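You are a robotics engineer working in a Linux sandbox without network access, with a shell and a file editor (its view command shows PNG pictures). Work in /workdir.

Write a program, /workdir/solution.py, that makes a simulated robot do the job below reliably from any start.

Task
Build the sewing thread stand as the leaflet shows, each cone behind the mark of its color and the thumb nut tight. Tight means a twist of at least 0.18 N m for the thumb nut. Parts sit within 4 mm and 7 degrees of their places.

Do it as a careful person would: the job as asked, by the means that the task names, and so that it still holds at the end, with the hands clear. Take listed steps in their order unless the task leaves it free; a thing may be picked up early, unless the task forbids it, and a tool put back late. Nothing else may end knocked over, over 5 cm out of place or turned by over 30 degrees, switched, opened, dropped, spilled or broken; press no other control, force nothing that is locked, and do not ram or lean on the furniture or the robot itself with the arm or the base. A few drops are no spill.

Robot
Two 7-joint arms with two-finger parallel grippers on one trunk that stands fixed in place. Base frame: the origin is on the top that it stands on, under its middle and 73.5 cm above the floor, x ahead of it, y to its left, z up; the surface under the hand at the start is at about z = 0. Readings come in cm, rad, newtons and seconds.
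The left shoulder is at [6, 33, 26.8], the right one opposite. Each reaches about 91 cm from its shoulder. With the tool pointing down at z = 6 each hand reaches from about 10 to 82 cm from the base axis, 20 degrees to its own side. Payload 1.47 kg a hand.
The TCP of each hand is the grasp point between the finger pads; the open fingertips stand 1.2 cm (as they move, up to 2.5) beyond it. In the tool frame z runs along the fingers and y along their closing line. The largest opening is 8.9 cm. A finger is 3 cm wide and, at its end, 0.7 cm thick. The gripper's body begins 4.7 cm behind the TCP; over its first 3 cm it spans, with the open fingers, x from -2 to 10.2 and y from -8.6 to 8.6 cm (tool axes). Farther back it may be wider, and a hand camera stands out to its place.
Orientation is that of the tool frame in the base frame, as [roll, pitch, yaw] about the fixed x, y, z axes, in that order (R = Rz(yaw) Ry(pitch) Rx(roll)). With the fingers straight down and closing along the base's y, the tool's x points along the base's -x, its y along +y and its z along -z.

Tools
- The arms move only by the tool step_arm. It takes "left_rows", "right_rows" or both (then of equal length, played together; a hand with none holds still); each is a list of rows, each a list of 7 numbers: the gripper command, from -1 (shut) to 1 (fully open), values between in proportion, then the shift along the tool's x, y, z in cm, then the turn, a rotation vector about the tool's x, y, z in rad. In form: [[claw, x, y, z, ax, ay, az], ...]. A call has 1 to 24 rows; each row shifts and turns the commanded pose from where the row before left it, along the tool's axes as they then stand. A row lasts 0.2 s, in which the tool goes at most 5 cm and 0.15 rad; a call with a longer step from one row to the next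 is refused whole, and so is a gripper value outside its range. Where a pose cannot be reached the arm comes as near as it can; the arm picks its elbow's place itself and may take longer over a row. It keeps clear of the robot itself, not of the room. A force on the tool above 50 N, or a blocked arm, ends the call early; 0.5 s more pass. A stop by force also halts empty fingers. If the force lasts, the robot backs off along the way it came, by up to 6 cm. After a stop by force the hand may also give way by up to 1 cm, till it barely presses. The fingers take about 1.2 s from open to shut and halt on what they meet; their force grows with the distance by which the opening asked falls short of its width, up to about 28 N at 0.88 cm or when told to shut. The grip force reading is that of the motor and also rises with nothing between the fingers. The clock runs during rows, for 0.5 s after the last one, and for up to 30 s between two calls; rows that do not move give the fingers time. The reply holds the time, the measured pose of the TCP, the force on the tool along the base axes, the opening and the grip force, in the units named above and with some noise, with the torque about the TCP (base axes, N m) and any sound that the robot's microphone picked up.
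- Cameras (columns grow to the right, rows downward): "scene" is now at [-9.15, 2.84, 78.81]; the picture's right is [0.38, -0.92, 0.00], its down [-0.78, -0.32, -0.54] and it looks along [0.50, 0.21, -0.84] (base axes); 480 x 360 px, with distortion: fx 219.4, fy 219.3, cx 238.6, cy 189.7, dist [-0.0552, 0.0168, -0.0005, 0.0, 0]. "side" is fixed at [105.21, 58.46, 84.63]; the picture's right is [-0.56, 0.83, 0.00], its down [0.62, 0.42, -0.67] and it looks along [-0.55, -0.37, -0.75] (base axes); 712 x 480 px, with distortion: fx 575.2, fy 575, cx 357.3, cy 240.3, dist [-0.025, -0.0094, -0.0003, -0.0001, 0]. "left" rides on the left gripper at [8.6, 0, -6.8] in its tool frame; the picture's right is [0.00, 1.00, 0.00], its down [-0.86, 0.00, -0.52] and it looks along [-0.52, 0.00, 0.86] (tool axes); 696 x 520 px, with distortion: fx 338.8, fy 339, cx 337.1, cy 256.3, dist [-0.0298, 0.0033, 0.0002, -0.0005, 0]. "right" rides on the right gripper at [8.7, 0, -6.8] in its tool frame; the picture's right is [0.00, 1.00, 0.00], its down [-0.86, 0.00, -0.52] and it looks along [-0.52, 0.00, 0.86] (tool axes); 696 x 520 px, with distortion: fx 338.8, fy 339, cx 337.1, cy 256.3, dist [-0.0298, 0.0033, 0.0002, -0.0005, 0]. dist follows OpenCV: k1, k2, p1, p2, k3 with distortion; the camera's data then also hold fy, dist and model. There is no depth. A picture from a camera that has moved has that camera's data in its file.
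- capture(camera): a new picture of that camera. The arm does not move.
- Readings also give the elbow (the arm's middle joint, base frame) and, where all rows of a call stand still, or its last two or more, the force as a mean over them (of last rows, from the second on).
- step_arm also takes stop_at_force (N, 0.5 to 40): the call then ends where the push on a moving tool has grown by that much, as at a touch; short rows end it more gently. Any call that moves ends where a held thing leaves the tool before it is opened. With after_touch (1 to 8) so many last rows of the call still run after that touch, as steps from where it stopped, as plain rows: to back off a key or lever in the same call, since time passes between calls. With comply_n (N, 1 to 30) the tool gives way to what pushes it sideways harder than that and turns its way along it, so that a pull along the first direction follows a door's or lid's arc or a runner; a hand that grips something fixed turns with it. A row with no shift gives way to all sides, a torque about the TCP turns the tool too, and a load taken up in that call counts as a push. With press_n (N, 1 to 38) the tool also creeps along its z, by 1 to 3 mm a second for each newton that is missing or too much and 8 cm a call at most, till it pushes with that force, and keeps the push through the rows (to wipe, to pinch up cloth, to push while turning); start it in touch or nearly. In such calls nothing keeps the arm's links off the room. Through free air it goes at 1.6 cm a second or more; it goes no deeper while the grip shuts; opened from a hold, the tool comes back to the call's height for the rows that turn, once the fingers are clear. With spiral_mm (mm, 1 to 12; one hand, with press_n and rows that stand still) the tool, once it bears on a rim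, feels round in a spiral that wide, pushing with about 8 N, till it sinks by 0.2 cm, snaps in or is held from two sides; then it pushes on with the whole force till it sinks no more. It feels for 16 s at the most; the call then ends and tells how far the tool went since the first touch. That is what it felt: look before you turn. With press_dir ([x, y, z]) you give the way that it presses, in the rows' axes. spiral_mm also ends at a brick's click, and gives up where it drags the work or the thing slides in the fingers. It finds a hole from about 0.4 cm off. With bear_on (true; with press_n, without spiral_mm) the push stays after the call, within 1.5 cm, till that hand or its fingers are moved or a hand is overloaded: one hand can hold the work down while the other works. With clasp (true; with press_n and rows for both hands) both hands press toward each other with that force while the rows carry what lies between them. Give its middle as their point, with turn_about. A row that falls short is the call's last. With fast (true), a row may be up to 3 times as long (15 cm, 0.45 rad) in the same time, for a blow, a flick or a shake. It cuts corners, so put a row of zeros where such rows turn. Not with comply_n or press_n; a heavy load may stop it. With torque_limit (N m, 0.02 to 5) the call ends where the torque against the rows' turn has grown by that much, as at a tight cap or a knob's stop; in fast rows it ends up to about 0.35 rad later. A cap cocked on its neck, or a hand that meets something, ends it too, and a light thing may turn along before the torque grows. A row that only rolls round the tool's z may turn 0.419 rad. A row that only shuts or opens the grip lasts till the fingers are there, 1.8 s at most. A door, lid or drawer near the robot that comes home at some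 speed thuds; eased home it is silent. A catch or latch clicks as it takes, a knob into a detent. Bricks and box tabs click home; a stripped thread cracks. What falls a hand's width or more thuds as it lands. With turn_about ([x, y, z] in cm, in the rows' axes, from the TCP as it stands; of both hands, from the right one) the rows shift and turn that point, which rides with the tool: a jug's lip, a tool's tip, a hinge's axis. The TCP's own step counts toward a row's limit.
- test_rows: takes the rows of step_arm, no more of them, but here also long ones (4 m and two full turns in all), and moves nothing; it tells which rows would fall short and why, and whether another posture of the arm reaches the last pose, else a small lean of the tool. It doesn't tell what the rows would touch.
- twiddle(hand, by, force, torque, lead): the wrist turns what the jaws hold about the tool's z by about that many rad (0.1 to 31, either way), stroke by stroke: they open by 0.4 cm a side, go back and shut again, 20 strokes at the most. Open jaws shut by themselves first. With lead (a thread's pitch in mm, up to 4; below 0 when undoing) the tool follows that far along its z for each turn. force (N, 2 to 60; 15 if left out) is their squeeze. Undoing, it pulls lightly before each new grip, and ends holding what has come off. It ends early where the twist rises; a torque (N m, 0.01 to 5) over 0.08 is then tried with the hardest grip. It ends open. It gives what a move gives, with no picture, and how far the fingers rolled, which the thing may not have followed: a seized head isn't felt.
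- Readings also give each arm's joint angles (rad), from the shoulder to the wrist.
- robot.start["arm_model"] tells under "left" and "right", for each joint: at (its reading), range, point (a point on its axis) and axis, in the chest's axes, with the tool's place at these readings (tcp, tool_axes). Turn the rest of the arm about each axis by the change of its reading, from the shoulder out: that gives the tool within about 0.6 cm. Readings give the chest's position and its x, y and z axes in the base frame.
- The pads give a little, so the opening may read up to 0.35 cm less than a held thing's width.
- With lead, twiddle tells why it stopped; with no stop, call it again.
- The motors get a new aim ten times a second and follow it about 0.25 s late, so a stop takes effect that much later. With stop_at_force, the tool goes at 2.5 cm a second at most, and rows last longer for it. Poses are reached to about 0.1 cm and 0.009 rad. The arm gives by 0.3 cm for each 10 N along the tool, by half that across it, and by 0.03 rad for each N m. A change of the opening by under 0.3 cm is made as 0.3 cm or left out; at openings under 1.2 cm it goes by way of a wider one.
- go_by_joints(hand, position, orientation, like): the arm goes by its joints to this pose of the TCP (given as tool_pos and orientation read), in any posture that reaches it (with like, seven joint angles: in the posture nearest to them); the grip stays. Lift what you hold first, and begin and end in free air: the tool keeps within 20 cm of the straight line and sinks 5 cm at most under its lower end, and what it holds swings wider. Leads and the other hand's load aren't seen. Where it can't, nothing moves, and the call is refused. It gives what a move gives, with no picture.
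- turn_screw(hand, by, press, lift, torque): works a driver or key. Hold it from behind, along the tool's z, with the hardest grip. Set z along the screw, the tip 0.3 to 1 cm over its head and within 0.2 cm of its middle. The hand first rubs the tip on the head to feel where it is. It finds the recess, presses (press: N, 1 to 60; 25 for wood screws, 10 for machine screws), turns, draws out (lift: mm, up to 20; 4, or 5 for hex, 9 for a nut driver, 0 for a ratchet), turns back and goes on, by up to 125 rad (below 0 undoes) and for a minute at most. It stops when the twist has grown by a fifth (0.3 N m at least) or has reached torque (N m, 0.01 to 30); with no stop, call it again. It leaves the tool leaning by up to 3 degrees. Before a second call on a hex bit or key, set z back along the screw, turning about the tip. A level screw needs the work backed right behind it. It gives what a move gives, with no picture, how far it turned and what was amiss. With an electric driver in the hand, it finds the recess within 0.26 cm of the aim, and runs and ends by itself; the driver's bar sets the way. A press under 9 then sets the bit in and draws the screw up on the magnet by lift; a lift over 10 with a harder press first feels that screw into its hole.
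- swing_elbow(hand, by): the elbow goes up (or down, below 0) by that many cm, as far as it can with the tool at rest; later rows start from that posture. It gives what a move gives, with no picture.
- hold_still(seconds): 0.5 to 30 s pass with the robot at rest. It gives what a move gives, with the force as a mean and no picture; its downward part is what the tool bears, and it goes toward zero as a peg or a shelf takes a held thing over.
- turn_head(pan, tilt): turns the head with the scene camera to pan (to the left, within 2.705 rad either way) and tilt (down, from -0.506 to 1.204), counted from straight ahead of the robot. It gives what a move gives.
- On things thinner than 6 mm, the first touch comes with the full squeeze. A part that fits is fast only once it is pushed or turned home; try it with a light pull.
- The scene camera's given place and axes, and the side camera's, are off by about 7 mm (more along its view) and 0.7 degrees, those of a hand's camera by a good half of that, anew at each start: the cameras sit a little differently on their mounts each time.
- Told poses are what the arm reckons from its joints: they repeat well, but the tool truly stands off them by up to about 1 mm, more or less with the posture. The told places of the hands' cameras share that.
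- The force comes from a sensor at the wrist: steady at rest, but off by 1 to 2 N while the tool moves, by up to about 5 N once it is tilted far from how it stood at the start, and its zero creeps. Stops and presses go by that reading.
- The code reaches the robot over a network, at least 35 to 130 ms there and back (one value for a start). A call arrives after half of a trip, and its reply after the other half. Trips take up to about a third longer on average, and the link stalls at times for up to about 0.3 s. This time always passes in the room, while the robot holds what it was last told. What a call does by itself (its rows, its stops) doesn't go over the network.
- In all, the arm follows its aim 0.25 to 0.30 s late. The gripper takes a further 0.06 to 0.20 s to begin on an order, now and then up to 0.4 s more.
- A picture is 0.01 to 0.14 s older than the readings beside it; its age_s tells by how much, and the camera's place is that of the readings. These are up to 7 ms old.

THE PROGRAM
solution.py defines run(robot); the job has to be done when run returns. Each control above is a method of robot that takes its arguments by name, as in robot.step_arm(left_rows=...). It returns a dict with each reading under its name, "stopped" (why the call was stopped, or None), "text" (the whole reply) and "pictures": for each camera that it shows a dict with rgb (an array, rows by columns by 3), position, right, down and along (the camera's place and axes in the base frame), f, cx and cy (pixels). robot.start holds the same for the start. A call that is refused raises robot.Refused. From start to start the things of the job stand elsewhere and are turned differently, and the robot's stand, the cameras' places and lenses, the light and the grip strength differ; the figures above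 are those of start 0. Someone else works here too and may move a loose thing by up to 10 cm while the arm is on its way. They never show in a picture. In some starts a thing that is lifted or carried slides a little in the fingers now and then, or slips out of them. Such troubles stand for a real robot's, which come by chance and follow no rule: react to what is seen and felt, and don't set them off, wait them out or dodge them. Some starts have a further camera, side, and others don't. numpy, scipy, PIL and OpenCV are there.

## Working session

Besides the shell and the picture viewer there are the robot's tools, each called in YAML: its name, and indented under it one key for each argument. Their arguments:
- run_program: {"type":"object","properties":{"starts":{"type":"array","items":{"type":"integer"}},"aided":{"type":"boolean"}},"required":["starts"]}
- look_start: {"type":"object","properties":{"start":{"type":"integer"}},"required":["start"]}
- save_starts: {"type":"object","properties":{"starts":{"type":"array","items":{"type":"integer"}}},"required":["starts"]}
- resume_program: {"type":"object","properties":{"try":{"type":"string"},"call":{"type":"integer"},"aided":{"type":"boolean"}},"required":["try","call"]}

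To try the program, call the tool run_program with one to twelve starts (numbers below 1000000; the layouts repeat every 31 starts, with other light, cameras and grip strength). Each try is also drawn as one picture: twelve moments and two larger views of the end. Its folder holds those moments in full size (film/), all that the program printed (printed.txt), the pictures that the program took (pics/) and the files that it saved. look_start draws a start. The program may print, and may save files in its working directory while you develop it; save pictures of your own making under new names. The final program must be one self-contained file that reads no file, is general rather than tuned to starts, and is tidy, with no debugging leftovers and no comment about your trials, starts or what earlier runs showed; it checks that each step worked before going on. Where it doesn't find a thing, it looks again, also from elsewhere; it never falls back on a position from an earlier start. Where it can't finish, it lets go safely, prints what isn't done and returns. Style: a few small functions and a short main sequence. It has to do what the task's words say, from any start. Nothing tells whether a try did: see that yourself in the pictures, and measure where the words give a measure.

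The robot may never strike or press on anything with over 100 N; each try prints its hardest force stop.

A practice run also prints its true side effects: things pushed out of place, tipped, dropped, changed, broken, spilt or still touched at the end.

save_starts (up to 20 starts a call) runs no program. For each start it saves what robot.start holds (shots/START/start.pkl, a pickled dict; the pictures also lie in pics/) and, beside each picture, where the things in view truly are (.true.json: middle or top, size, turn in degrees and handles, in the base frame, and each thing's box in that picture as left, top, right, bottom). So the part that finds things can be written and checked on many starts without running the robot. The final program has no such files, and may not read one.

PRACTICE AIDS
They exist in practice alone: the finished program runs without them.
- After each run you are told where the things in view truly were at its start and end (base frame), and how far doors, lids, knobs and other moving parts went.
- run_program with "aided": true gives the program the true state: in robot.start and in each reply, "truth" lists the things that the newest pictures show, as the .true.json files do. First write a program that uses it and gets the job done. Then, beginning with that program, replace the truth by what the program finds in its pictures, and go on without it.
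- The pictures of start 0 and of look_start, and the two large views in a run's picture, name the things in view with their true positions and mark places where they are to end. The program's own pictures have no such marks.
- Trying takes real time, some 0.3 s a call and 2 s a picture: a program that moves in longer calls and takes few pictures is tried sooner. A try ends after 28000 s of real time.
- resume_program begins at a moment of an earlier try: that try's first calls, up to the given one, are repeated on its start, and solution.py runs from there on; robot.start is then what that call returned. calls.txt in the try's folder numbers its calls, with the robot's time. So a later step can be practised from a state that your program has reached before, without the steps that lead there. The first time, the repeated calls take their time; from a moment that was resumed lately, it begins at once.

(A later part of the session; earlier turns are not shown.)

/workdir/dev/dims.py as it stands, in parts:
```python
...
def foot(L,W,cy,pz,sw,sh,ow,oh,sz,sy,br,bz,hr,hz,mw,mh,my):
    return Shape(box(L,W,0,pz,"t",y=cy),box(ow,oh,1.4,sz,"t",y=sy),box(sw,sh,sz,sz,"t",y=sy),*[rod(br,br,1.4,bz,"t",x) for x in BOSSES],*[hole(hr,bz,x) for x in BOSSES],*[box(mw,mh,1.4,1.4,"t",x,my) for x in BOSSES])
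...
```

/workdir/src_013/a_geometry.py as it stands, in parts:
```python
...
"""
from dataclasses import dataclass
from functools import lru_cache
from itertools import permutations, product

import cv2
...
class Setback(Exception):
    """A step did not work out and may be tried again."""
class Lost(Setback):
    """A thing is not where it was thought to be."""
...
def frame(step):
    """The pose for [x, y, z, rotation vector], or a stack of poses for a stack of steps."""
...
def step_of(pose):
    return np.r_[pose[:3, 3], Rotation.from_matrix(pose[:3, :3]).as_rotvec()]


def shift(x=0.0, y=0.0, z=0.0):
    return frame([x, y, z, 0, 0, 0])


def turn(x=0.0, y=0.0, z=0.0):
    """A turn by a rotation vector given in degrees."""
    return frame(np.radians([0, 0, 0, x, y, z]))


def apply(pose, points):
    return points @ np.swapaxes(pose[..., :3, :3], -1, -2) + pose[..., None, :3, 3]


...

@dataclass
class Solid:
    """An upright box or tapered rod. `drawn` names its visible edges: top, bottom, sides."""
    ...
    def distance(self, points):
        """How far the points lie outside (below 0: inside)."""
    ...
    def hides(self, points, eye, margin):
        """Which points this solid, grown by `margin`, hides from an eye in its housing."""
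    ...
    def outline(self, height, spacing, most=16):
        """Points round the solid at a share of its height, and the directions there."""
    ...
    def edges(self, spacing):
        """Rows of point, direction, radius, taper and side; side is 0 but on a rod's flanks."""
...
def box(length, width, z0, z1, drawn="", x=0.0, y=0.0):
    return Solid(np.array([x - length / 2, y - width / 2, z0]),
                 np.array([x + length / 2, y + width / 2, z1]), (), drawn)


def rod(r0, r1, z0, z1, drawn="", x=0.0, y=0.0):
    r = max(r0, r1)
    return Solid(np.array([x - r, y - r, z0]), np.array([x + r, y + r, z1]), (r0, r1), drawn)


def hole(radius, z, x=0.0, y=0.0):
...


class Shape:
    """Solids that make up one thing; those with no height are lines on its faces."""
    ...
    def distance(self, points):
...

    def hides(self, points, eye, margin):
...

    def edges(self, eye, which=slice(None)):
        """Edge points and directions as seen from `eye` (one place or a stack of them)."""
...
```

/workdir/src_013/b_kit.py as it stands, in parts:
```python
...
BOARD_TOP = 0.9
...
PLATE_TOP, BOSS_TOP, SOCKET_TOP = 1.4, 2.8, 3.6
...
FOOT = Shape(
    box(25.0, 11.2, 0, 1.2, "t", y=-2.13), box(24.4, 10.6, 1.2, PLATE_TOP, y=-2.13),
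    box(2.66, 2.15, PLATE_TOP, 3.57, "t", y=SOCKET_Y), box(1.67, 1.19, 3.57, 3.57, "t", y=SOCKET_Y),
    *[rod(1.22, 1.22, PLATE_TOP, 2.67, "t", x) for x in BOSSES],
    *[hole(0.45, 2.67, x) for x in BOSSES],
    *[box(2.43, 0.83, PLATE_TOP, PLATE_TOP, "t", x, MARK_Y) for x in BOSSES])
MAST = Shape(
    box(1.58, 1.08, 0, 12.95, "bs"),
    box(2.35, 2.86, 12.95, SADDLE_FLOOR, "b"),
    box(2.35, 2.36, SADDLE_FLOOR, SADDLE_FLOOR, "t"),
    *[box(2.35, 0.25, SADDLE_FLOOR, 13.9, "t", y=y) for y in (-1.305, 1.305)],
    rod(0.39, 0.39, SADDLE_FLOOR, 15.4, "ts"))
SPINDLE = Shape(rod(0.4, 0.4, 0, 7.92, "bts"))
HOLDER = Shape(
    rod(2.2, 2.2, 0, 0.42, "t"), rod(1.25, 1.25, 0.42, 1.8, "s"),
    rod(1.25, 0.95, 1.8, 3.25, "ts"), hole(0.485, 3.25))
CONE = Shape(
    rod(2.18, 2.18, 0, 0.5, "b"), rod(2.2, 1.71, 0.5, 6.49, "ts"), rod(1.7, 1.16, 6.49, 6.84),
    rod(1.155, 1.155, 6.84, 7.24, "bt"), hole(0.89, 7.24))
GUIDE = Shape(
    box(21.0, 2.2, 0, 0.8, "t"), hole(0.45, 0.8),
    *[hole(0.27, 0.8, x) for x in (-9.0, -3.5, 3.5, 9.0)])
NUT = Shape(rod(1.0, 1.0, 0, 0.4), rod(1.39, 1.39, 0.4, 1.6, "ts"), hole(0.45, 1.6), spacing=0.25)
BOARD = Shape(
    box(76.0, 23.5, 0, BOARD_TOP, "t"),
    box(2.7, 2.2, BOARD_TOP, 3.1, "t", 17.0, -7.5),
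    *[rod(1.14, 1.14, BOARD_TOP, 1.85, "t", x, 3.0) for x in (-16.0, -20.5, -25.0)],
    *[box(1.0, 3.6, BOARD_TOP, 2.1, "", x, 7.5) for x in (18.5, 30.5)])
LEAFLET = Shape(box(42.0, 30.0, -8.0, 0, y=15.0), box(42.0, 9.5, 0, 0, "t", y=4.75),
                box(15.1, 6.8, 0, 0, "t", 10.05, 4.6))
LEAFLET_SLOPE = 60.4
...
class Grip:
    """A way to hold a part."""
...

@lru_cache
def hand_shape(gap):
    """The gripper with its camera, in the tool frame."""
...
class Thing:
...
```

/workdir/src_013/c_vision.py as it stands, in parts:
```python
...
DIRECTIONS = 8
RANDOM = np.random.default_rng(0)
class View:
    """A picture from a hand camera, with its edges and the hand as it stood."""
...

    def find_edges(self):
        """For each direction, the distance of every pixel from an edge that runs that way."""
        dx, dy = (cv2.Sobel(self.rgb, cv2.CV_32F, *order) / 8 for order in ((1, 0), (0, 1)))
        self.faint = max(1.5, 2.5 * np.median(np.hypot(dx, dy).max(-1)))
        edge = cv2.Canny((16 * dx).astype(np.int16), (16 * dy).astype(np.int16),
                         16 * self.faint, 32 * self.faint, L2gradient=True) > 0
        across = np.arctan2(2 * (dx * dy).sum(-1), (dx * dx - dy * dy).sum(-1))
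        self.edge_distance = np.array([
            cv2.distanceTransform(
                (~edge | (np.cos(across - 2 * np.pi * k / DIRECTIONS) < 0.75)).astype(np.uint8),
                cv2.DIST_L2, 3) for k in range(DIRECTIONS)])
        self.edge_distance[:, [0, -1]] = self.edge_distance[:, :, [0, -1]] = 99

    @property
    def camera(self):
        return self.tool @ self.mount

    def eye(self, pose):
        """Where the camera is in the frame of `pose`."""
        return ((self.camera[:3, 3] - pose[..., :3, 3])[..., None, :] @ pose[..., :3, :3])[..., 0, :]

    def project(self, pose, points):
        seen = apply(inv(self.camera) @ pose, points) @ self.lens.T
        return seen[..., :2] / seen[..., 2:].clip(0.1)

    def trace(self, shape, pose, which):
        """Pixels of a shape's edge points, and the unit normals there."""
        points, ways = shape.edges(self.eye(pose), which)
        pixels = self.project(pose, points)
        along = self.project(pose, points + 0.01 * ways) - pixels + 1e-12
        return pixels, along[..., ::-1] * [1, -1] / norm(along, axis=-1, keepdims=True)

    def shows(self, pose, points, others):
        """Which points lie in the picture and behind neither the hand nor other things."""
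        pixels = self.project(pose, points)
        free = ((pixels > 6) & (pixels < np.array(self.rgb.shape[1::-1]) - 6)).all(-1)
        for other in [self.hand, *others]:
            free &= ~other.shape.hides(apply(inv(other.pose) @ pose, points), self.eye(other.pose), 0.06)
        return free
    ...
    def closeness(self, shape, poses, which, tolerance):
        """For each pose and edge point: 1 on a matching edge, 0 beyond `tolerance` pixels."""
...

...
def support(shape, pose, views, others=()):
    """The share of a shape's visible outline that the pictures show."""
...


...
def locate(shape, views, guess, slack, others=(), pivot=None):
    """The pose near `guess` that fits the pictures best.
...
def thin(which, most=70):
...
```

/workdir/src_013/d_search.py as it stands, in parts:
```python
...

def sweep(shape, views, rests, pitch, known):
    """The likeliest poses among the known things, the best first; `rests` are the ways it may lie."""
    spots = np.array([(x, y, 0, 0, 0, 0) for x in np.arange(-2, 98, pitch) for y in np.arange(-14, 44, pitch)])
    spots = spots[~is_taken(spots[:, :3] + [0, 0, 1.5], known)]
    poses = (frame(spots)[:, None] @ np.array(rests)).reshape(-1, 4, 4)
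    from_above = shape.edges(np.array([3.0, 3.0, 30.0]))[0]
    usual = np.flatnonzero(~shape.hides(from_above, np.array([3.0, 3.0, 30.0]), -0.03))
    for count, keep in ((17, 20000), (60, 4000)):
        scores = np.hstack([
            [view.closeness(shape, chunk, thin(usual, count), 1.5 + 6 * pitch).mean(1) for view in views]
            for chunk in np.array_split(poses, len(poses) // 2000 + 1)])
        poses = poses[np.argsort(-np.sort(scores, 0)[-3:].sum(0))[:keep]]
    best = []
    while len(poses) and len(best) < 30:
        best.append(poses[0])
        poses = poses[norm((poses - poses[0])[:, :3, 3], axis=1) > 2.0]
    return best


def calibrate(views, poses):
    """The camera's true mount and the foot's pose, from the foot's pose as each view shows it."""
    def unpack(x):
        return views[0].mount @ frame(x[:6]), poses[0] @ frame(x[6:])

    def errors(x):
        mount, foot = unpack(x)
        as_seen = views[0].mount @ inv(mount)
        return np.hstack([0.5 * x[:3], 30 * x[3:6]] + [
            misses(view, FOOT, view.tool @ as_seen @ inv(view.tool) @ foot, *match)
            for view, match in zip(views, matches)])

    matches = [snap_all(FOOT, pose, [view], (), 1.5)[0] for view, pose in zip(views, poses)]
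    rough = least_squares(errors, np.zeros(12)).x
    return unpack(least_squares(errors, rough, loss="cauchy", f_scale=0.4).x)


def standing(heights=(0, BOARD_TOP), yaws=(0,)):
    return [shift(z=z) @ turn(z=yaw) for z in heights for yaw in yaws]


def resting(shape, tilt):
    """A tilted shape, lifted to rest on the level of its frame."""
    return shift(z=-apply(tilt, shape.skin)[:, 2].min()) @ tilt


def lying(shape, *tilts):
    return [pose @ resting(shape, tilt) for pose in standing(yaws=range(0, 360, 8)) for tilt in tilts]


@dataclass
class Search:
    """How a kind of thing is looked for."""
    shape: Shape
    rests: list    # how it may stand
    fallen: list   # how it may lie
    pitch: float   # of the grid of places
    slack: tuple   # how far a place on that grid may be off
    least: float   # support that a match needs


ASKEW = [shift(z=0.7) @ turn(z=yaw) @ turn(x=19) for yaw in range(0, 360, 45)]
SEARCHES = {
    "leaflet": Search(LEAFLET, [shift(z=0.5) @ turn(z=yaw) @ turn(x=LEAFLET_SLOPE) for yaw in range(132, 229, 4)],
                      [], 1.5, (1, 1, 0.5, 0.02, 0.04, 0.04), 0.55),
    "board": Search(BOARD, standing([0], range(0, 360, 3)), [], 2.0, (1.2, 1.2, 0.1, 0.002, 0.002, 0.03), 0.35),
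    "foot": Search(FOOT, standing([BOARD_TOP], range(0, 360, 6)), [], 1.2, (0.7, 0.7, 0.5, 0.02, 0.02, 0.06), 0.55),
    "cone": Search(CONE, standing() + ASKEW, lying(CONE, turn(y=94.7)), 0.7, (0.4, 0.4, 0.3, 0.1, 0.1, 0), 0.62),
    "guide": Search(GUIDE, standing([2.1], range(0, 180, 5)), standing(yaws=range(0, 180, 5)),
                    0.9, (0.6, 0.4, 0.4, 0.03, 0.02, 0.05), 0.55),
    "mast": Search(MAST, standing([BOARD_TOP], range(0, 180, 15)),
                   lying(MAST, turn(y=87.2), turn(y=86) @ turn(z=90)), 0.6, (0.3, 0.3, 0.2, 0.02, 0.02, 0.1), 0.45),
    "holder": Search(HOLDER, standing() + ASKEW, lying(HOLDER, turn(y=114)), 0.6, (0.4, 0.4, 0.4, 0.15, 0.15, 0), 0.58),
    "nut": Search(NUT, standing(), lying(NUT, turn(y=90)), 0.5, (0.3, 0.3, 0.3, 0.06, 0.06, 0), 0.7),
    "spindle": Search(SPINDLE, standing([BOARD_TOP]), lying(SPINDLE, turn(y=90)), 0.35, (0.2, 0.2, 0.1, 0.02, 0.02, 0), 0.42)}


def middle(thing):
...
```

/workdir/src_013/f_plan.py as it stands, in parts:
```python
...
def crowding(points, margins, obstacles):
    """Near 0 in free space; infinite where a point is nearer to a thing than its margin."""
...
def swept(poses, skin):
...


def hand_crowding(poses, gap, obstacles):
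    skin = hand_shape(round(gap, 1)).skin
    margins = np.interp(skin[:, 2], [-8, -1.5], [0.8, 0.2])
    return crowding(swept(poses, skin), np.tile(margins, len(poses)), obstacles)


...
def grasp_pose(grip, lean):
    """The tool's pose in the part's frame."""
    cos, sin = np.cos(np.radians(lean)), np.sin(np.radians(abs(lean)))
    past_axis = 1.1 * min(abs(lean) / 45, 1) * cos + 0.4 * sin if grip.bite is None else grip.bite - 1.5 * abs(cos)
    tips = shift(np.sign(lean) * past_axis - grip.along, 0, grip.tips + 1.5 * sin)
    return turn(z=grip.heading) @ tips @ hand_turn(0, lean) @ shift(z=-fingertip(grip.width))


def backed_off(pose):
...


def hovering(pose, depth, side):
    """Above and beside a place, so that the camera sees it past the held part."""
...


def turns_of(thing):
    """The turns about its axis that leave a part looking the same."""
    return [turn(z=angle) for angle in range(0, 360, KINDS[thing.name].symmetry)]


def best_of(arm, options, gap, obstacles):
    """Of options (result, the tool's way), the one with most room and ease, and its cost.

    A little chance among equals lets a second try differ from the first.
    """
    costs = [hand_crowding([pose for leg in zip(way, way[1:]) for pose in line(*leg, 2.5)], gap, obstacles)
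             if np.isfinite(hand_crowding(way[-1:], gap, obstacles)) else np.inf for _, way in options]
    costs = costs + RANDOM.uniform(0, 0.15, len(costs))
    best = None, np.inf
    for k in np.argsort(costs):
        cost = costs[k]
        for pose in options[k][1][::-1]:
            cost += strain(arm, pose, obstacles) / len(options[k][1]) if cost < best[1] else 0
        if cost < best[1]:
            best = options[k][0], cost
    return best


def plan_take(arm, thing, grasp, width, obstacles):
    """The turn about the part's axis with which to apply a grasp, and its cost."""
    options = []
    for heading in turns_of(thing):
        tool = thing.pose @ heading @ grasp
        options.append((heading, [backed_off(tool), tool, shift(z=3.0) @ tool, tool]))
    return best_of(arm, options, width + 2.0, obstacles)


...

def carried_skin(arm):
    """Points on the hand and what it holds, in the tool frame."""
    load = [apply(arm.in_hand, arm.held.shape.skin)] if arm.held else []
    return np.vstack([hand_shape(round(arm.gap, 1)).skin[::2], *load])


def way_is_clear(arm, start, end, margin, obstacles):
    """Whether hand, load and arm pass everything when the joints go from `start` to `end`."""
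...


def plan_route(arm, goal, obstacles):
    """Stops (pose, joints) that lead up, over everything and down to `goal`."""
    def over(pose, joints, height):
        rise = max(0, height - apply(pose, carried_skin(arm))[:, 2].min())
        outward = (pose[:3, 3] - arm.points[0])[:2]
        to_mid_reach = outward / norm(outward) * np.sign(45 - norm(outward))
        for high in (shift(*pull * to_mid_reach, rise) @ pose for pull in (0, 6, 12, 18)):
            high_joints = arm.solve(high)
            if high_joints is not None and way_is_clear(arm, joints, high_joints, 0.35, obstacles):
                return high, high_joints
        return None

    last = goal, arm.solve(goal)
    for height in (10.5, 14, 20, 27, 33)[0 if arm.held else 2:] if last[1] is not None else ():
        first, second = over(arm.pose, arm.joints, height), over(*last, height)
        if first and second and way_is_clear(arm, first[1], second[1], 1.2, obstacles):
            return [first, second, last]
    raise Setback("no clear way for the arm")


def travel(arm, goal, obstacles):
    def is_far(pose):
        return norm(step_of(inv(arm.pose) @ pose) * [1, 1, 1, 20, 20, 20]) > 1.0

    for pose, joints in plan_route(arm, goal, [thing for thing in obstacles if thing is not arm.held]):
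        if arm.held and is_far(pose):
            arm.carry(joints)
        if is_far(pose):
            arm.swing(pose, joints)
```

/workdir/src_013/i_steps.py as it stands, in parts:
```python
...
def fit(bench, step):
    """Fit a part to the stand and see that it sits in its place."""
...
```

View /workdir/pics/z.png

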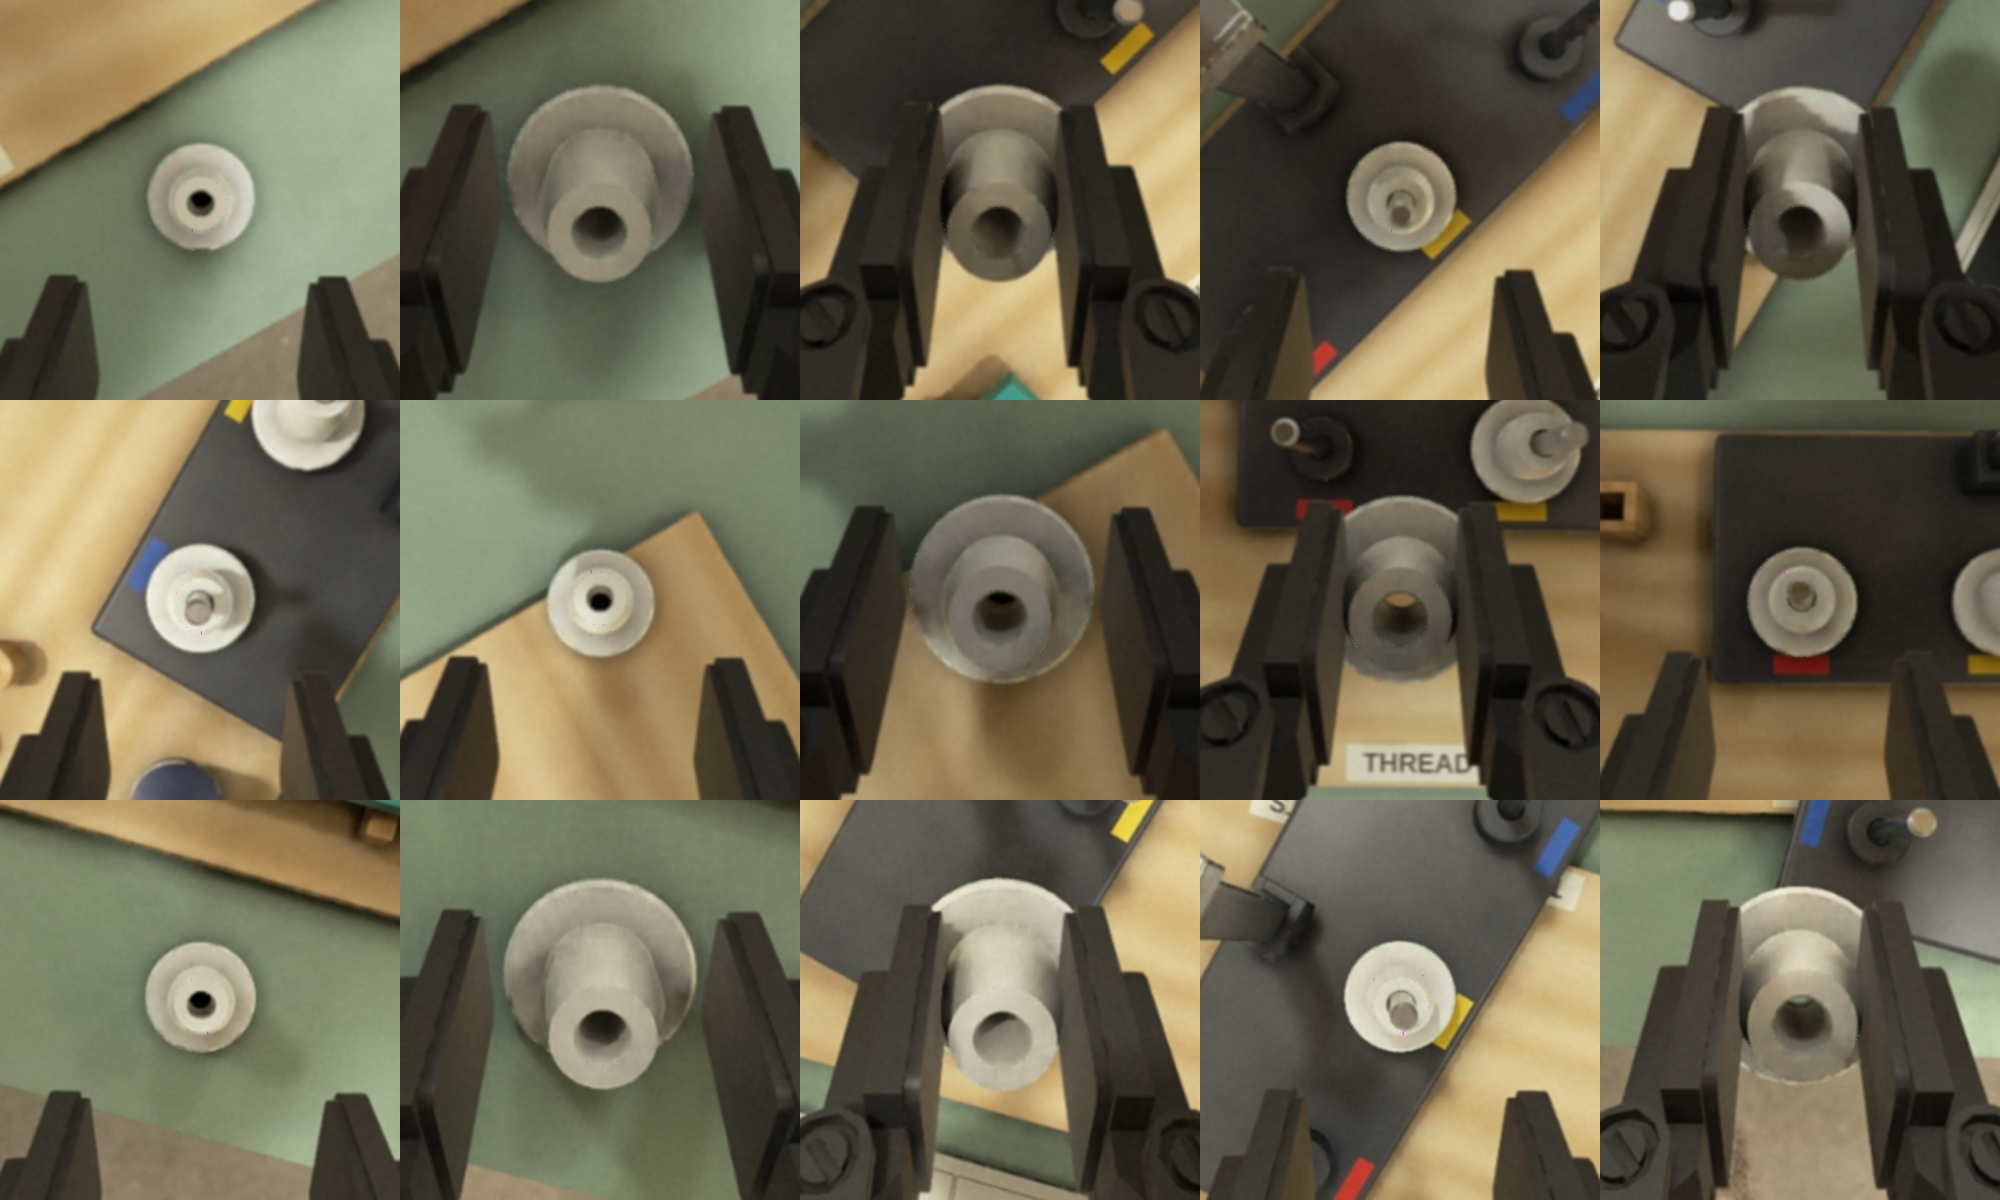

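```bash
cd /workdir && python - <<'E'
import re
def sub(f,a,b,c=1):
    s=open(f).read(); assert a in s,(f,a); open(f,'w').write(s.replace(a,b,c))
f='src/a_geometry.py'
sub(f,"from dataclasses import dataclass\nfrom functools import lru_cache\nfrom itertools import permutations, product\n","from copy import copy\nfrom dataclasses import dataclass\nfrom functools import lru_cache\nfrom itertools import permutations, product\nfrom typing import Callable, NamedTuple\n")
f='src/b_kit.py'
sub(f,'''    rod(2.2, 2.2, 0, 0.42, "t"), rod(1.25, 1.25, 0.42, 1.8, "s"),
    rod(1.25, 0.95, 1.8, 3.25, "ts"), hole(0.485, 3.25))''','''    rod(2.21, 2.21, 0, 0.4, "bt"), rod(1.255, 1.255, 0.4, 1.8, "s"),
    rod(1.255, 0.96, 1.8, 3.2, "ts"), hole(0.49, 3.2), hole(0.49, 0))''')
sub(f,'''NUT = Shape(rod(1.0, 1.0, 0, 0.4), rod(1.39, 1.39, 0.4, 1.6, "ts"), hole(0.45, 1.6), spacing=0.25)''','''NUT = Shape(
    rod(1.03, 1.03, 0, 0.45, "b"), rod(1.39, 1.39, 0.45, 1.5, "bs"), rod(1.39, 1.354, 1.5, 1.6, "t"),
    hole(0.48, 1.6), hole(0.48, 0), spacing=0.25)''')
sub(f,'box(76.0, 23.5, 0, BOARD_TOP, "t")','box(76.0, 23.5, -3.0, BOARD_TOP, "t")')
s=open(f).read(); a=s.index('@dataclass\nclass Grip'); b=s.index('@lru_cache')
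s=s[:a]+'''class Grip(NamedTuple):
    """A way to hold a part."""
    width: float          # between the fingers
    tips: float           # height of the fingertips over the part's underside
    leans: tuple          # of the hand against the part's axis, the best first
    tilts: tuple = ()     # of the part, at which it can be set down from this grip
    bite: float = None    # for a part on its side: how far the fingertips reach past its axis
    along: float = 0      # how far from that axis it is gripped
    base: np.ndarray = np.eye(4)    # the frame in which all this is meant


class Kind(NamedTuple):
    """How a kind of part is handled."""
    turns: list           # after which it looks the same
    depth: float          # how far it sinks into or over what takes it
    play: float           # it is home when it stops less than this over its place
    grips: list           # for a standing part first, then for a fallen one


def flipped(shape):
    return shift(z=shape.height) @ turn(x=180)


def by_its_ends(shape, tips, *offsets):
    base = shift(z=shape.height / 2) @ turn(x=90)
    return [Grip(shape.height, tips, (0,), (0,), along=along, base=base) for along in offsets]


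ROUND, TWO_WAYS = [turn(z=angle) for angle in range(0, 360, 15)], [np.eye(4), turn(z=180)]
SIDEWAYS, FLAT = (80, 70, 90, 60, 105, -85), (90, -90)
KINDS = {
    "mast": Kind(TWO_WAYS, 2.2, 0.4, [
        Grip(2.9, 11.9, (0, 15, 30, -15)),
        *[grip for tips in (8.0, 9.6, 5.5, 2.0) for grip in (
            Grip(1.1, tips, SIDEWAYS, FLAT, 0.7), Grip(1.6, tips, SIDEWAYS, FLAT, 0.5, base=turn(z=90)))]]),
    "spindle": Kind(ROUND + [flipped(SPINDLE) @ heading for heading in ROUND], 1.4, 0.4, [
        Grip(0.8, 5.0, (15, 25, 5, 35, 45, -15)),
        *[Grip(0.8, tips, SIDEWAYS, FLAT, 0.1) for tips in (4.0, 5.6, 2.6)],
        *by_its_ends(SPINDLE, -0.12, 0, 1.3, -1.3)]),
    "holder": Kind(ROUND, 6.6, 0.4, [
        Grip(2.45, 0.7, (25, 35, 15, 45, 55, 0, -15), (0,)), Grip(2.45, 1.1, (25, 45, 0, -20), (0,)),
        Grip(2.45, 0.7, (90, 100, -90), (35, -35, 114, -114), 0.4),
        Grip(4.4, -0.4, (60, 80, 100, -60, -90), (35, -35, 114, -114), 1.0),
        Grip(4.4, 2.2, (20, 0, 40), (50, -50), base=flipped(HOLDER))]),
    "cone": Kind(ROUND, 6.1, 0.4, [
        Grip(3.8, 3.2, (20, 30, 10, 0, 40, -15, 50), (0,)), Grip(3.7, 4.2, (20, 0, 40), (0,)),
        *[Grip(width, tips, SIDEWAYS, (0, *FLAT), bite) for width, tips, bite in (
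            (3.9, 2.8, 1.4), (3.7, 4.2, 0.7), (4.1, 0.8, 0.7))],
        *by_its_ends(CONE, -0.7, 0), Grip(4.2, 4.5, (45, 20), FLAT, base=flipped(CONE))]),
    "guide": Kind(TWO_WAYS, 2.0, 0.26, [
        Grip(2.2, -0.3, (10, 0, 20, -10), along=3.2),
        *[Grip(2.2, 0.25, (0, 8, -8), (0,), along=along) for along in (3.2, 5.5, -3.2, 8.5, -7.0)]]),
    "nut": Kind(ROUND, 0.5, 0.26, [
        Grip(2.75, 0.4, (0, 10, -10, 20, -20, 30, 45), (0,)),
        Grip(2.75, 0.1, (60, 75, -55, -75, 90), (25, -25, *FLAT), 1.0),
        Grip(2.75, 0.3, (45, -45, 25), FLAT, base=flipped(NUT))])}


'''+s[b:]
open(f,'w').write(s)

f='src/c_vision.py'
s=open(f).read(); a=s.index('    def find_edges'); b=s.index('    @property\n    def camera')
s=s[:a]+'''    def find_edges(self):
        dx, dy = (cv2.Sobel(self.rgb, cv2.CV_32F, *order) / 8 for order in ((1, 0), (0, 1)))
        self.contrast = np.hypot(dx, dy).max(-1)
        self.faint = max(1.5, 2.5 * np.median(self.contrast))
        self.across = np.arctan2(2 * (dx * dy).sum(-1), (dx * dx - dy * dy).sum(-1))
        self.use_edges(cv2.Canny((16 * dx).astype(np.int16), (16 * dy).astype(np.int16),
                                 16 * self.faint, 32 * self.faint, L2gradient=True) > 0)

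    def use_edges(self, edge):
        """For each direction, the distance of every pixel from an edge that runs that way."""
        self.edge = edge
        self.edge_distance = np.array([
            cv2.distanceTransform(
                (~edge | (np.cos(self.across - 2 * np.pi * k / DIRECTIONS) < 0.75)).astype(np.uint8),
                cv2.DIST_L2, 3) for k in range(DIRECTIONS)])
        self.edge_distance[:, [0, -1]] = self.edge_distance[:, :, [0, -1]] = 99

    def covered_by(self, things):
        """Which pixels the things cover."""
        mask = np.zeros(self.edge.shape, np.uint8)
        for thing in things:
            for solid in thing.shape.solids:
                rims = np.vstack([solid.outline(height, 0.3)[0] for height in (0, 1)])
                cv2.fillConvexPoly(mask, cv2.convexHull(self.project(thing.pose, rims).astype(np.int32)), 1)
        return cv2.dilate(mask, np.ones((7, 7))) > 0

    def unexplained(self, parts, bare_views):
        """This view without the edges of known parts and those that the bare bench has, too."""
        edge = self.edge & ~self.covered_by([self.hand, *parts])
        for bare in sorted(bare_views, key=lambda view: norm(view.camera - self.camera))[:1]:
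            old, new = ((view.lens @ (inv(view.camera) @ shift(z=BOARD_TOP))[:3, [0, 1, 3]]) for view in (bare, self))
            before = cv2.warpPerspective(bare.contrast, new @ inv(old), edge.shape[::-1])
            edge &= self.contrast > 1.5 * cv2.dilate(before, np.ones((5, 5)))
        view = copy(self)
        view.use_edges(edge)
        return view

'''+s[b:]
open(f,'w').write(s)

f='src/d_search.py'
s=open(f).read()
a=s.index('def sweep'); b=s.index('def calibrate'); c=s.index('def standing'); d=s.index('HUES =')
calib=s[b:c]; colours=s[d:]
s=s[:a]+'''def standing(heights=(0, BOARD_TOP), yaws=(0,)):
    return [shift(z=z) @ turn(z=yaw) for z in heights for yaw in yaws]


def resting(shape, tilt):
    """A tilted shape that rests on the level of its frame, its middle over the origin."""
    pose = tilt @ shift(z=-shape.height / 2)
    return shift(z=-apply(pose, shape.skin)[:, 2].min()) @ pose


def tumbled(shape, yaw_step, tilts, rolls=({},)):
    """How a shape may come to lie on the table, the board or the foot."""
    lies = [resting(shape, turn(y=tilt) @ turn(**roll)) for tilt in tilts for roll in rolls]
    levels = standing((0, BOARD_TOP, BOARD_TOP + PLATE_TOP), range(0, 360, yaw_step))
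    return [level @ lie for level in levels for lie in lies]


class Search(NamedTuple):
    """How a kind of thing is looked for."""
    shape: Shape
    rests: list          # how it may stand
    pitch: float         # of the grid of places
    slack: tuple         # how far a place on that grid may be off
    least: float         # support that a match needs
    fallen: list = ()    # how it may lie
    left_end: float = 44


ASKEW = [shift(z=0.7) @ turn(z=yaw) @ turn(x=19) for yaw in range(0, 360, 45)]
SEARCHES = {
    "leaflet": Search(LEAFLET, [shift(z=0.5) @ turn(z=yaw) @ turn(x=LEAFLET_SLOPE) for yaw in range(132, 229, 4)],
                      1.5, (1, 1, 0.5, 0.02, 0.04, 0.04), 0.55, left_end=16),
    "board": Search(BOARD, standing([0], range(0, 360, 3)), 2.0, (1.2, 1.2, 0.1, 0.002, 0.002, 0.03), 0.35),
    "foot": Search(FOOT, standing([BOARD_TOP], range(0, 360, 6)), 1.2, (0.7, 0.7, 0.5, 0.02, 0.02, 0.06), 0.55),
    "cone": Search(CONE, standing() + ASKEW, 0.7, (0.4, 0.4, 0.3, 0.1, 0.1, 0), 0.62,
                   tumbled(CONE, 12, (0, 20, 45, 65, 80, 95, 110, 130, 180))),
    "guide": Search(GUIDE, standing([2.1], range(0, 180, 5)), 0.9, (0.6, 0.4, 0.4, 0.03, 0.02, 0.05), 0.55,
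                    tumbled(GUIDE, 6, (0, 6, 13, 22, 32, 43), [dict(x=x) for x in (0, 40, -40, 90)])),
    "mast": Search(MAST, standing([BOARD_TOP], range(0, 180, 15)), 0.6, (0.3, 0.3, 0.2, 0.02, 0.02, 0.1), 0.45,
                   tumbled(MAST, 6, (60, 70, 79, 87, 95, 103, 112), [dict(z=z) for z in (0, 90)])),
    "holder": Search(HOLDER, standing() + ASKEW, 0.6, (0.4, 0.4, 0.4, 0.15, 0.15, 0), 0.58,
                     tumbled(HOLDER, 18, (0, 20, 42, 66, 90, 114, 140, 180))),
    "nut": Search(NUT, standing(), 0.5, (0.3, 0.3, 0.3, 0.06, 0.06, 0), 0.62,
                  tumbled(NUT, 24, (0, 30, 60, 90, 120, 150, 180))),
    "spindle": Search(SPINDLE, standing([BOARD_TOP]), 0.35, (0.2, 0.2, 0.1, 0.02, 0.02, 0), 0.42,
                      tumbled(SPINDLE, 8, (45, 60, 71, 81, 90)))}


def middle(thing):
    return (thing.pose @ shift(z=thing.shape.height / 2))[:3, 3]


def is_taken(points, things):
    """Which points lie within one of the things; the board's cups and blocks hold parts."""
    inside = [other.shape.distance(apply(inv(other.pose), np.atleast_2d(points))) < 0.1
              for other in things if other.name != "board"]
    return np.any(inside + [np.zeros(len(np.atleast_2d(points)), bool)], 0)


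def grid(search):
    return np.array([(x, y, 0) for x in np.arange(-2, 98, search.pitch)
                     for y in np.arange(-14, search.left_end, search.pitch)])


def sweep(search, views, spots, rests):
    """The likeliest poses, the best first, of all ways to rest on all spots."""
    poses = (frame(np.c_[spots, 0 * spots])[:, None] @ np.array(rests)).reshape(-1, 4, 4)
    shape, eye = search.shape, np.array([3.0, 3.0, 30.0])
    usual = np.flatnonzero((rests is search.fallen) | ~shape.hides(shape.edges(eye)[0], eye, -0.03))
    for count, keep in ((17, 20000), (60, 4000)):
        scores = np.hstack([
            [view.closeness(shape, chunk, thin(usual, count), 1.5 + 6 * search.pitch).mean(1) for view in views]
            for chunk in np.array_split(poses, len(poses) // 2000 + 1)])
        poses = poses[np.argsort(-np.sort(scores, 0)[-3:].sum(0))[:keep]]
    best, spacing = [], 4.0 if rests is search.fallen else 0.0
    while len(poses) and len(best) < 30:
        best.append(poses[0])
        apart = poses - poses[0]
        poses = poses[norm(apart[:, :3, 3], axis=1) + spacing * norm(apart[:, :3, 2], axis=1) > 2.0]
    return best


def standing_poses(search, views, known):
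    """Where a thing seems to stand as it usually does, the likeliest place first."""
    spots = grid(search)
    poses = sweep(search, views, spots[~is_taken(spots + [0, 0, 1.5], known)], search.rests)
    return [pose for pose in poses if not is_taken(middle(Thing("", search.shape, pose)), known)]


def fallen_poses(search, views):
    """Where a thing seems to lie in any way, among the spots at which most edges gather."""
    spots, heat = grid(search), 0
    for view in views:
        density = cv2.GaussianBlur(view.edge.astype(np.float32), (0, 0), 9)
        heat += np.sqrt(map_coordinates(density, view.project(shift(z=2.0), spots).T[::-1], order=0))
    return sweep(search, views, spots[np.argsort(-heat)[:10 ** 6 // len(search.fallen)]], search.fallen)


def fit_to(views, name, guess, known, slack=None):
    """The thing near a guess that the views show best, and their support; 0 if it cannot be there."""
    search = SEARCHES[name]
    pivot = None if slack is None else guess @ shift(z=search.shape.height / 2)
    thing = Thing(name, search.shape, locate(search.shape, views, guess, slack or search.slack, known, pivot))
    skin = apply(thing.pose, thing.shape.skin)
    sunk = -min([0] + [other.shape.solids[0].distance(apply(inv(other.pose), skin)).min()
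                       for other in known if name in KINDS and other.name not in KINDS])
    doubled = any(norm(middle(other) - middle(thing)) < 1.8 for other in known if other.name == name)
    quality = 0 if sunk > 0.45 or doubled else support(thing.shape, thing.pose, views, known)
    thing.pose = shift(z=sunk) @ thing.pose
    return thing, quality


def pick(name, count, views, known, guesses):
    """Up to `count` different things of one name that the views show near the guesses."""
    found = []
    for thing, quality in sorted((fit_to(views, name, pose, known) for pose in guesses), key=lambda fit: -fit[1]):
        if len(found) < count and quality > SEARCHES[name].least \\
                and all(norm(middle(other) - middle(thing)) > 1.8 for other in found):
            found.append(thing)
    return found


def find(name, count, views, known):
    """Up to `count` things of one name that stand as usual, apart from those already known."""
    return pick(name, count, views, known, standing_poses(SEARCHES[name], views, known)[:2 * count + 3])


def loosely(name):
    """The slack of a part that may lie in any way."""
    reach = 0.6 * SEARCHES[name].pitch
    sway = reach / SEARCHES[name].shape.bounds.high.clip(1.6, 4.0)
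    return {"guide": (reach, reach, reach, 0.3, 0.06, 0.06), "mast": (reach, reach, reach, 0.06, 0.06, 0.25)}.get(
        name, (reach, reach, reach, 1.3 * sway.min(), 1.3 * sway.min(), 0))


def strays(name, views, news, known):
    """Likely poses of a part that may be anywhere, the best first; `news` hold the unexplained edges."""
    search, rated = SEARCHES[name], []
    for pose in standing_poses(search, views, known)[:3] + fallen_poses(search, news)[:12]:
        thing, quality = fit_to(views, name, pose, known, loosely(name))
        if quality > 0.6 * search.least:
            rated.append((quality + 2 * support(thing.shape, thing.pose, news, known), thing))
    return [thing for _, thing in sorted(rated, key=lambda pair: -pair[0])]


'''+calib+colours
open(f,'w').write(s)
E
cat > src/e_arm.py <<'E'
# ----------------------------------------------------------------- the arms

FULL_GAP = 8.9


class Arm:
    """One arm: its readings, its kinematics and its moves."""

    def __init__(self, robot, side):
        self.robot, self.side, self.state = robot, side, robot.start
        model = robot.start["arm_model"][side]
        chest = pose_from(robot.start["chest position"], robot.start["chest axes"])
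        self.points = apply(chest, np.array(model["point"]))
        self.axes = model["axis"] / norm(model["axis"], axis=1, keepdims=True) @ chest[:3, :3].T
        self.model_joints, self.model_tool = np.array(model["at"]), chest @ pose_from(model["tcp"], model["tool_axes"])
        self.limits = np.array(model["range"]) + [0.06, -0.06]
        camera = robot.start["pictures"][side]
        self.mount = inv(self.pose) @ pose_from(camera["position"], [camera[k] for k in ("right", "down", "along")])
        self.opening, self.held, self.in_hand = FULL_GAP, None, None

    @property
    def pose(self):
        axes = Rotation.from_euler("xyz", self.state[self.side + "_orientation"]).as_matrix()
        return pose_from(self.state[self.side + "_tool_pos"], axes.T)

    @property
    def gap(self):
        return self.state[self.side + "_finger_gap"]

    @property
    def joints(self):
        return np.array(self.state[self.side + "_joint angles"])

    def forward(self, joints):
        """The tool's pose, and a point and the axis of each joint."""
        turns = Rotation.from_rotvec(self.axes * (joints - self.model_joints)[:, None]).as_matrix()
        moved, offset, points, axes = np.eye(3), np.zeros(3), [], []
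        for point, axis, rotation in zip(self.points, self.axes, turns):
            points.append(moved @ point + offset)
            axes.append(moved @ axis)
            offset, moved = offset + moved @ (point - rotation @ point), moved @ rotation
        return pose_from(offset, moved.T) @ self.model_tool, np.array(points), np.array(axes)

    def elbow_up(self, pose):
        """A rough posture for a pose."""
        wrist = pose[:3, 3] - 18 * pose[:3, 2] - self.points[0]
        reach = np.clip(norm(wrist[:2]), 20, 70)
        joints = np.array([np.arctan2(wrist[1], wrist[0]) * self.axes[0, 2],
                           (reach - 45) / 28, 0, 3.4 - reach / 32, 0, 1.2, 0])
        tool, _, axes = self.forward(joints)
        joints[6] = np.arctan2(*(pose[:3, 0] @ tool[:3, [1, 0]])) * np.sign(axes[6] @ tool[:3, 2])
        return joints

    def solve(self, pose, near=None):
        """Joint angles for a pose, near the given ones or else with the elbow up; None if there are none."""
        joints, ease = self.elbow_up(pose) if near is None else near, np.array([1, 1, 0.15, 1, 1, 1, 1])
        for _ in range(25):
            tool, points, axes = self.forward(joints)
            error = np.r_[(pose - tool)[:3, 3] / 30, step_of(pose @ inv(tool))[3:]]
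            if np.abs(error).max() < 5e-4:
                return joints
            slopes = np.r_[np.cross(axes, tool[:3, 3] - points).T / 30, axes.T] * ease
            change = ease * (slopes.T @ np.linalg.solve(slopes @ slopes.T + 1e-4 * np.eye(6), error))
            joints = np.clip(joints + change / max(1, 2 * np.abs(change).max()), *self.limits.T)
        return None

    def links(self, joints):
        """Points along the arm from the elbow to the hand."""
        tool, points, _ = self.forward(joints)
        knots = [points[3], points[4], *apply(tool, np.array([[0, 0, -25], [0, 0, -17]]))]
        return np.vstack([np.linspace(a, b, n) for a, b, n in zip(knots, knots[1:], (10, 3, 3))])

    def order(self, control, **arguments):
        """Call a control and take in its readings; tells why the call was stopped, if it was."""
        try:
            self.state = getattr(self.robot, control)(**arguments)
        except self.robot.Refused as refusal:
            raise Setback(f"the {self.side} arm refused a move: {refusal}") from None
        if self.held:
            self.held.pose = self.pose @ self.in_hand
            if self.gap < 0.4:
                name, self.held = self.held.name, None
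                raise Lost(f"the {name} slipped out")
        return self.state["stopped"]

    def hold(self, thing, in_hand):
        self.held, self.in_hand = thing, in_hand
        thing.pose = self.pose @ in_hand

    def swing(self, pose, joints):
        """Go by the joints, through free air."""
        angles = Rotation.from_matrix(pose[:3, :3]).as_euler("xyz")
        if self.order("go_by_joints", hand=self.side, position=pose[:3, 3].tolist(),
                      orientation=angles.tolist(), like=joints.tolist()):
            raise Setback(f"the {self.side} arm was stopped on its way")

    def follow(self, poses, force=None):
        """Go through the poses, one to a row; tells why it stopped early, if it did."""
        rows = [[self.claw(), *step_of(inv(a) @ b).tolist()] for a, b in zip([self.pose, *poses], poses)]
        guard = {"stop_at_force": force} if force else {}
        for first in range(0, len(rows), 24):
            if self.order("step_arm", **{self.side + "_rows": rows[first:first + 24]}, **guard):
                return self.state["stopped"]
        return None

    def slide(self, pose, pace=2.0, force=None):
        """Go in a straight line, `pace` cm a row."""
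        return self.follow(line(self.pose, pose, pace)[1:], force)

    def carry(self, start, end):
        """Take the tool gently along the way that it has when the joints go from `start` to `end`."""
        way = [self.forward(joints)[0] for joints in np.linspace(start, end, 11)]
        count = max(len(line(a, b, 0.25, 0.01)) for a, b in zip(way, way[1:])) + 1
        if self.follow([self.forward(joints)[0] for joints in np.linspace(start, end, count + 1)[1:]]):
            raise Setback(f"the {self.side} arm was stopped on its way")
        sag = self.forward(end)[1][3, 2] - self.forward(self.joints)[1][3, 2]
        if sag > 5:
            self.order("swing_elbow", hand=self.side, by=float(sag))

    def claw(self):
        return float(2 * self.opening / FULL_GAP - 1)

    def grip(self, opening):
        self.opening = min(opening, FULL_GAP)
        self.order("step_arm", **{self.side + "_rows": [[self.claw(), 0, 0, 0, 0, 0, 0]]})

    def look(self):
        self.order("hold_still", seconds=0.5)
        return View(self.robot.capture(camera=self.side)["pictures"][self.side], self.pose, self.mount, self.gap)


def pose_from(position, axes):
    pose = np.eye(4)
    u, _, v = np.linalg.svd(np.transpose(axes))
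    pose[:3, :3], pose[:3, 3] = u @ v, position
    return pose


def line(start, end, spacing, angle=0.08):
    """Poses in a straight line from `start` to `end`, at most `spacing` and `angle` apart."""
    step = step_of(inv(start) @ end)
    count = int(max(norm(step[:3]) / spacing, norm(step[3:]) / angle)) + 1
    return list(start @ frame(np.linspace(0, 1, count + 1)[:, None] * step))


E
python - <<'E'
f='/workdir/src/f_plan.py'
s=open(f).read()
s=s.replace("return turn(z=grip.heading) @ tips @","return grip.base @ tips @").replace("skin = hand_shape(round(gap, 1)).skin\n    margins","skin = hand_shape(round(min(gap, FULL_GAP), 1)).skin\n    margins")
a=s.index('def turns_of'); b=s.index('def best_of'); s=s[:a]+s[b:]
a=s.index('def plan_take'); b=s.index('def carried_skin'); c=s.index('def plan_route')
s=s[:a]+'''class Goal(NamedTuple):
    """Where a part is to go."""
    places: Callable    # gives for a grip the poses that will do
    depth: float        # how far it goes straight down to them


class Plan(NamedTuple):
    """How a part is taken."""
    grip: Grip
    opening: float
    heading: np.ndarray    # a turn after which the part looks the same
    grasp: np.ndarray      # the tool's pose in the part's frame after that turn


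def plan_take(arm, thing, grasp, opening, obstacles):
    """The turn of the part's frame with which to apply a grasp, and its cost."""
    options = []
    for heading in KINDS[thing.name].turns:
        tool = thing.pose @ heading @ grasp
        if tool[2, 2] < -0.3:
            options.append((heading, [backed_off(tool), tool, shift(z=3.0) @ tool, tool]))
    return best_of(arm, options, opening, obstacles)


def plan_put(arm, thing, grip, grasp, goal, obstacles):
    """The place for a part with the tool's pose to look at it from, and the cost."""
    options = []
    for place, side in product(goal.places(grip), (1, -1)):
        tool = place @ grasp
        hover, over = hovering(tool, goal.depth, side), shift(z=goal.depth + 1.0) @ tool
        if tool[2, 2] < 0.3 and np.isfinite(
                crowding(swept(line(hover, over, 2.0) @ inv(grasp), thing.shape.skin), 0.5, obstacles)):
            options.append(((place, hover), [hover, over, tool, backed_off(tool), tool]))
    return best_of(arm, options, grip.width + 1.4, obstacles)


def plan_carry(arm, thing, goal, obstacles):
    """A plan with which the arm can both take the thing and bring it to the goal, or None."""
    best, least, rank = None, np.inf, 0
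    others = [other for other in obstacles if other is not thing]
    for spare, grip in product((2.0, 0.9), KINDS[thing.name].grips):
        for lean in grip.leans if goal.places(grip) else ():
            if least < 0.25 * rank + 0.6:
                return best
            grasp = grasp_pose(grip, lean)
            heading, cost = plan_take(arm, thing, grasp, grip.width + spare, others)
            if cost < least:
                cost += 0.25 * rank + plan_put(arm, thing, grip, grasp, goal, others)[1]
            if cost < least:
                best, least = Plan(grip, grip.width + spare, heading, grasp), cost
            rank += 1
    return best


'''+s[b:c]+'''def plan_route(arm, goal, obstacles):
    """Stops (pose, joints) that lead from where the tool is up, over everything and down to `goal`."""
    def over(pose, joints, height):
        rise = max(0, height - apply(pose, carried_skin(arm))[:, 2].min())
        outward = (pose[:3, 3] - arm.points[0])[:2]
        to_mid_reach = outward / norm(outward) * np.sign(45 - norm(outward))
        for high in (shift(*pull * to_mid_reach, rise) @ pose for pull in (0, 6, 12, 18)):
            high_joints = arm.solve(high, joints)
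            if high_joints is not None and way_is_clear(arm, joints, high_joints, 0.35, obstacles):
                return high, high_joints
        return None

    usual, last = arm.solve(arm.pose), (goal, arm.solve(goal))
    here = arm.pose, usual if arm.held and usual is not None and abs(usual - arm.joints)[6] < 2 else arm.joints
    for height in (5, 8, 11, 14, 20, 27, 33)[0 if arm.held else 4:] if last[1] is not None else ():
        first, second = over(*here, height), over(*last, height)
        if first and second and way_is_clear(arm, first[1], second[1], 1.7 if height < 14 else 1.2, obstacles):
            return [here, first, second, last]
    raise Setback("no clear way for the arm")


def travel(arm, goal, obstacles):
    def is_far(pose):
        return norm(step_of(inv(arm.pose) @ pose) * [1, 1, 1, 20, 20, 20]) > 1.0

    stops = plan_route(arm, goal, [thing for thing in obstacles if thing is not arm.held])
    for (_, start), (pose, joints) in zip(stops, stops[1:]):
        if arm.held and is_far(pose):
            arm.carry(start, joints)
        if is_far(pose):
            arm.swing(pose, joints)


'''
s=s.replace("    costs = costs + RANDOM.uniform(0, 0.15, len(costs))","    costs = np.array(costs) + RANDOM.uniform(0, 0.15, len(costs))")
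open(f,'w').write(s)
E
```

```text
(no output)
```

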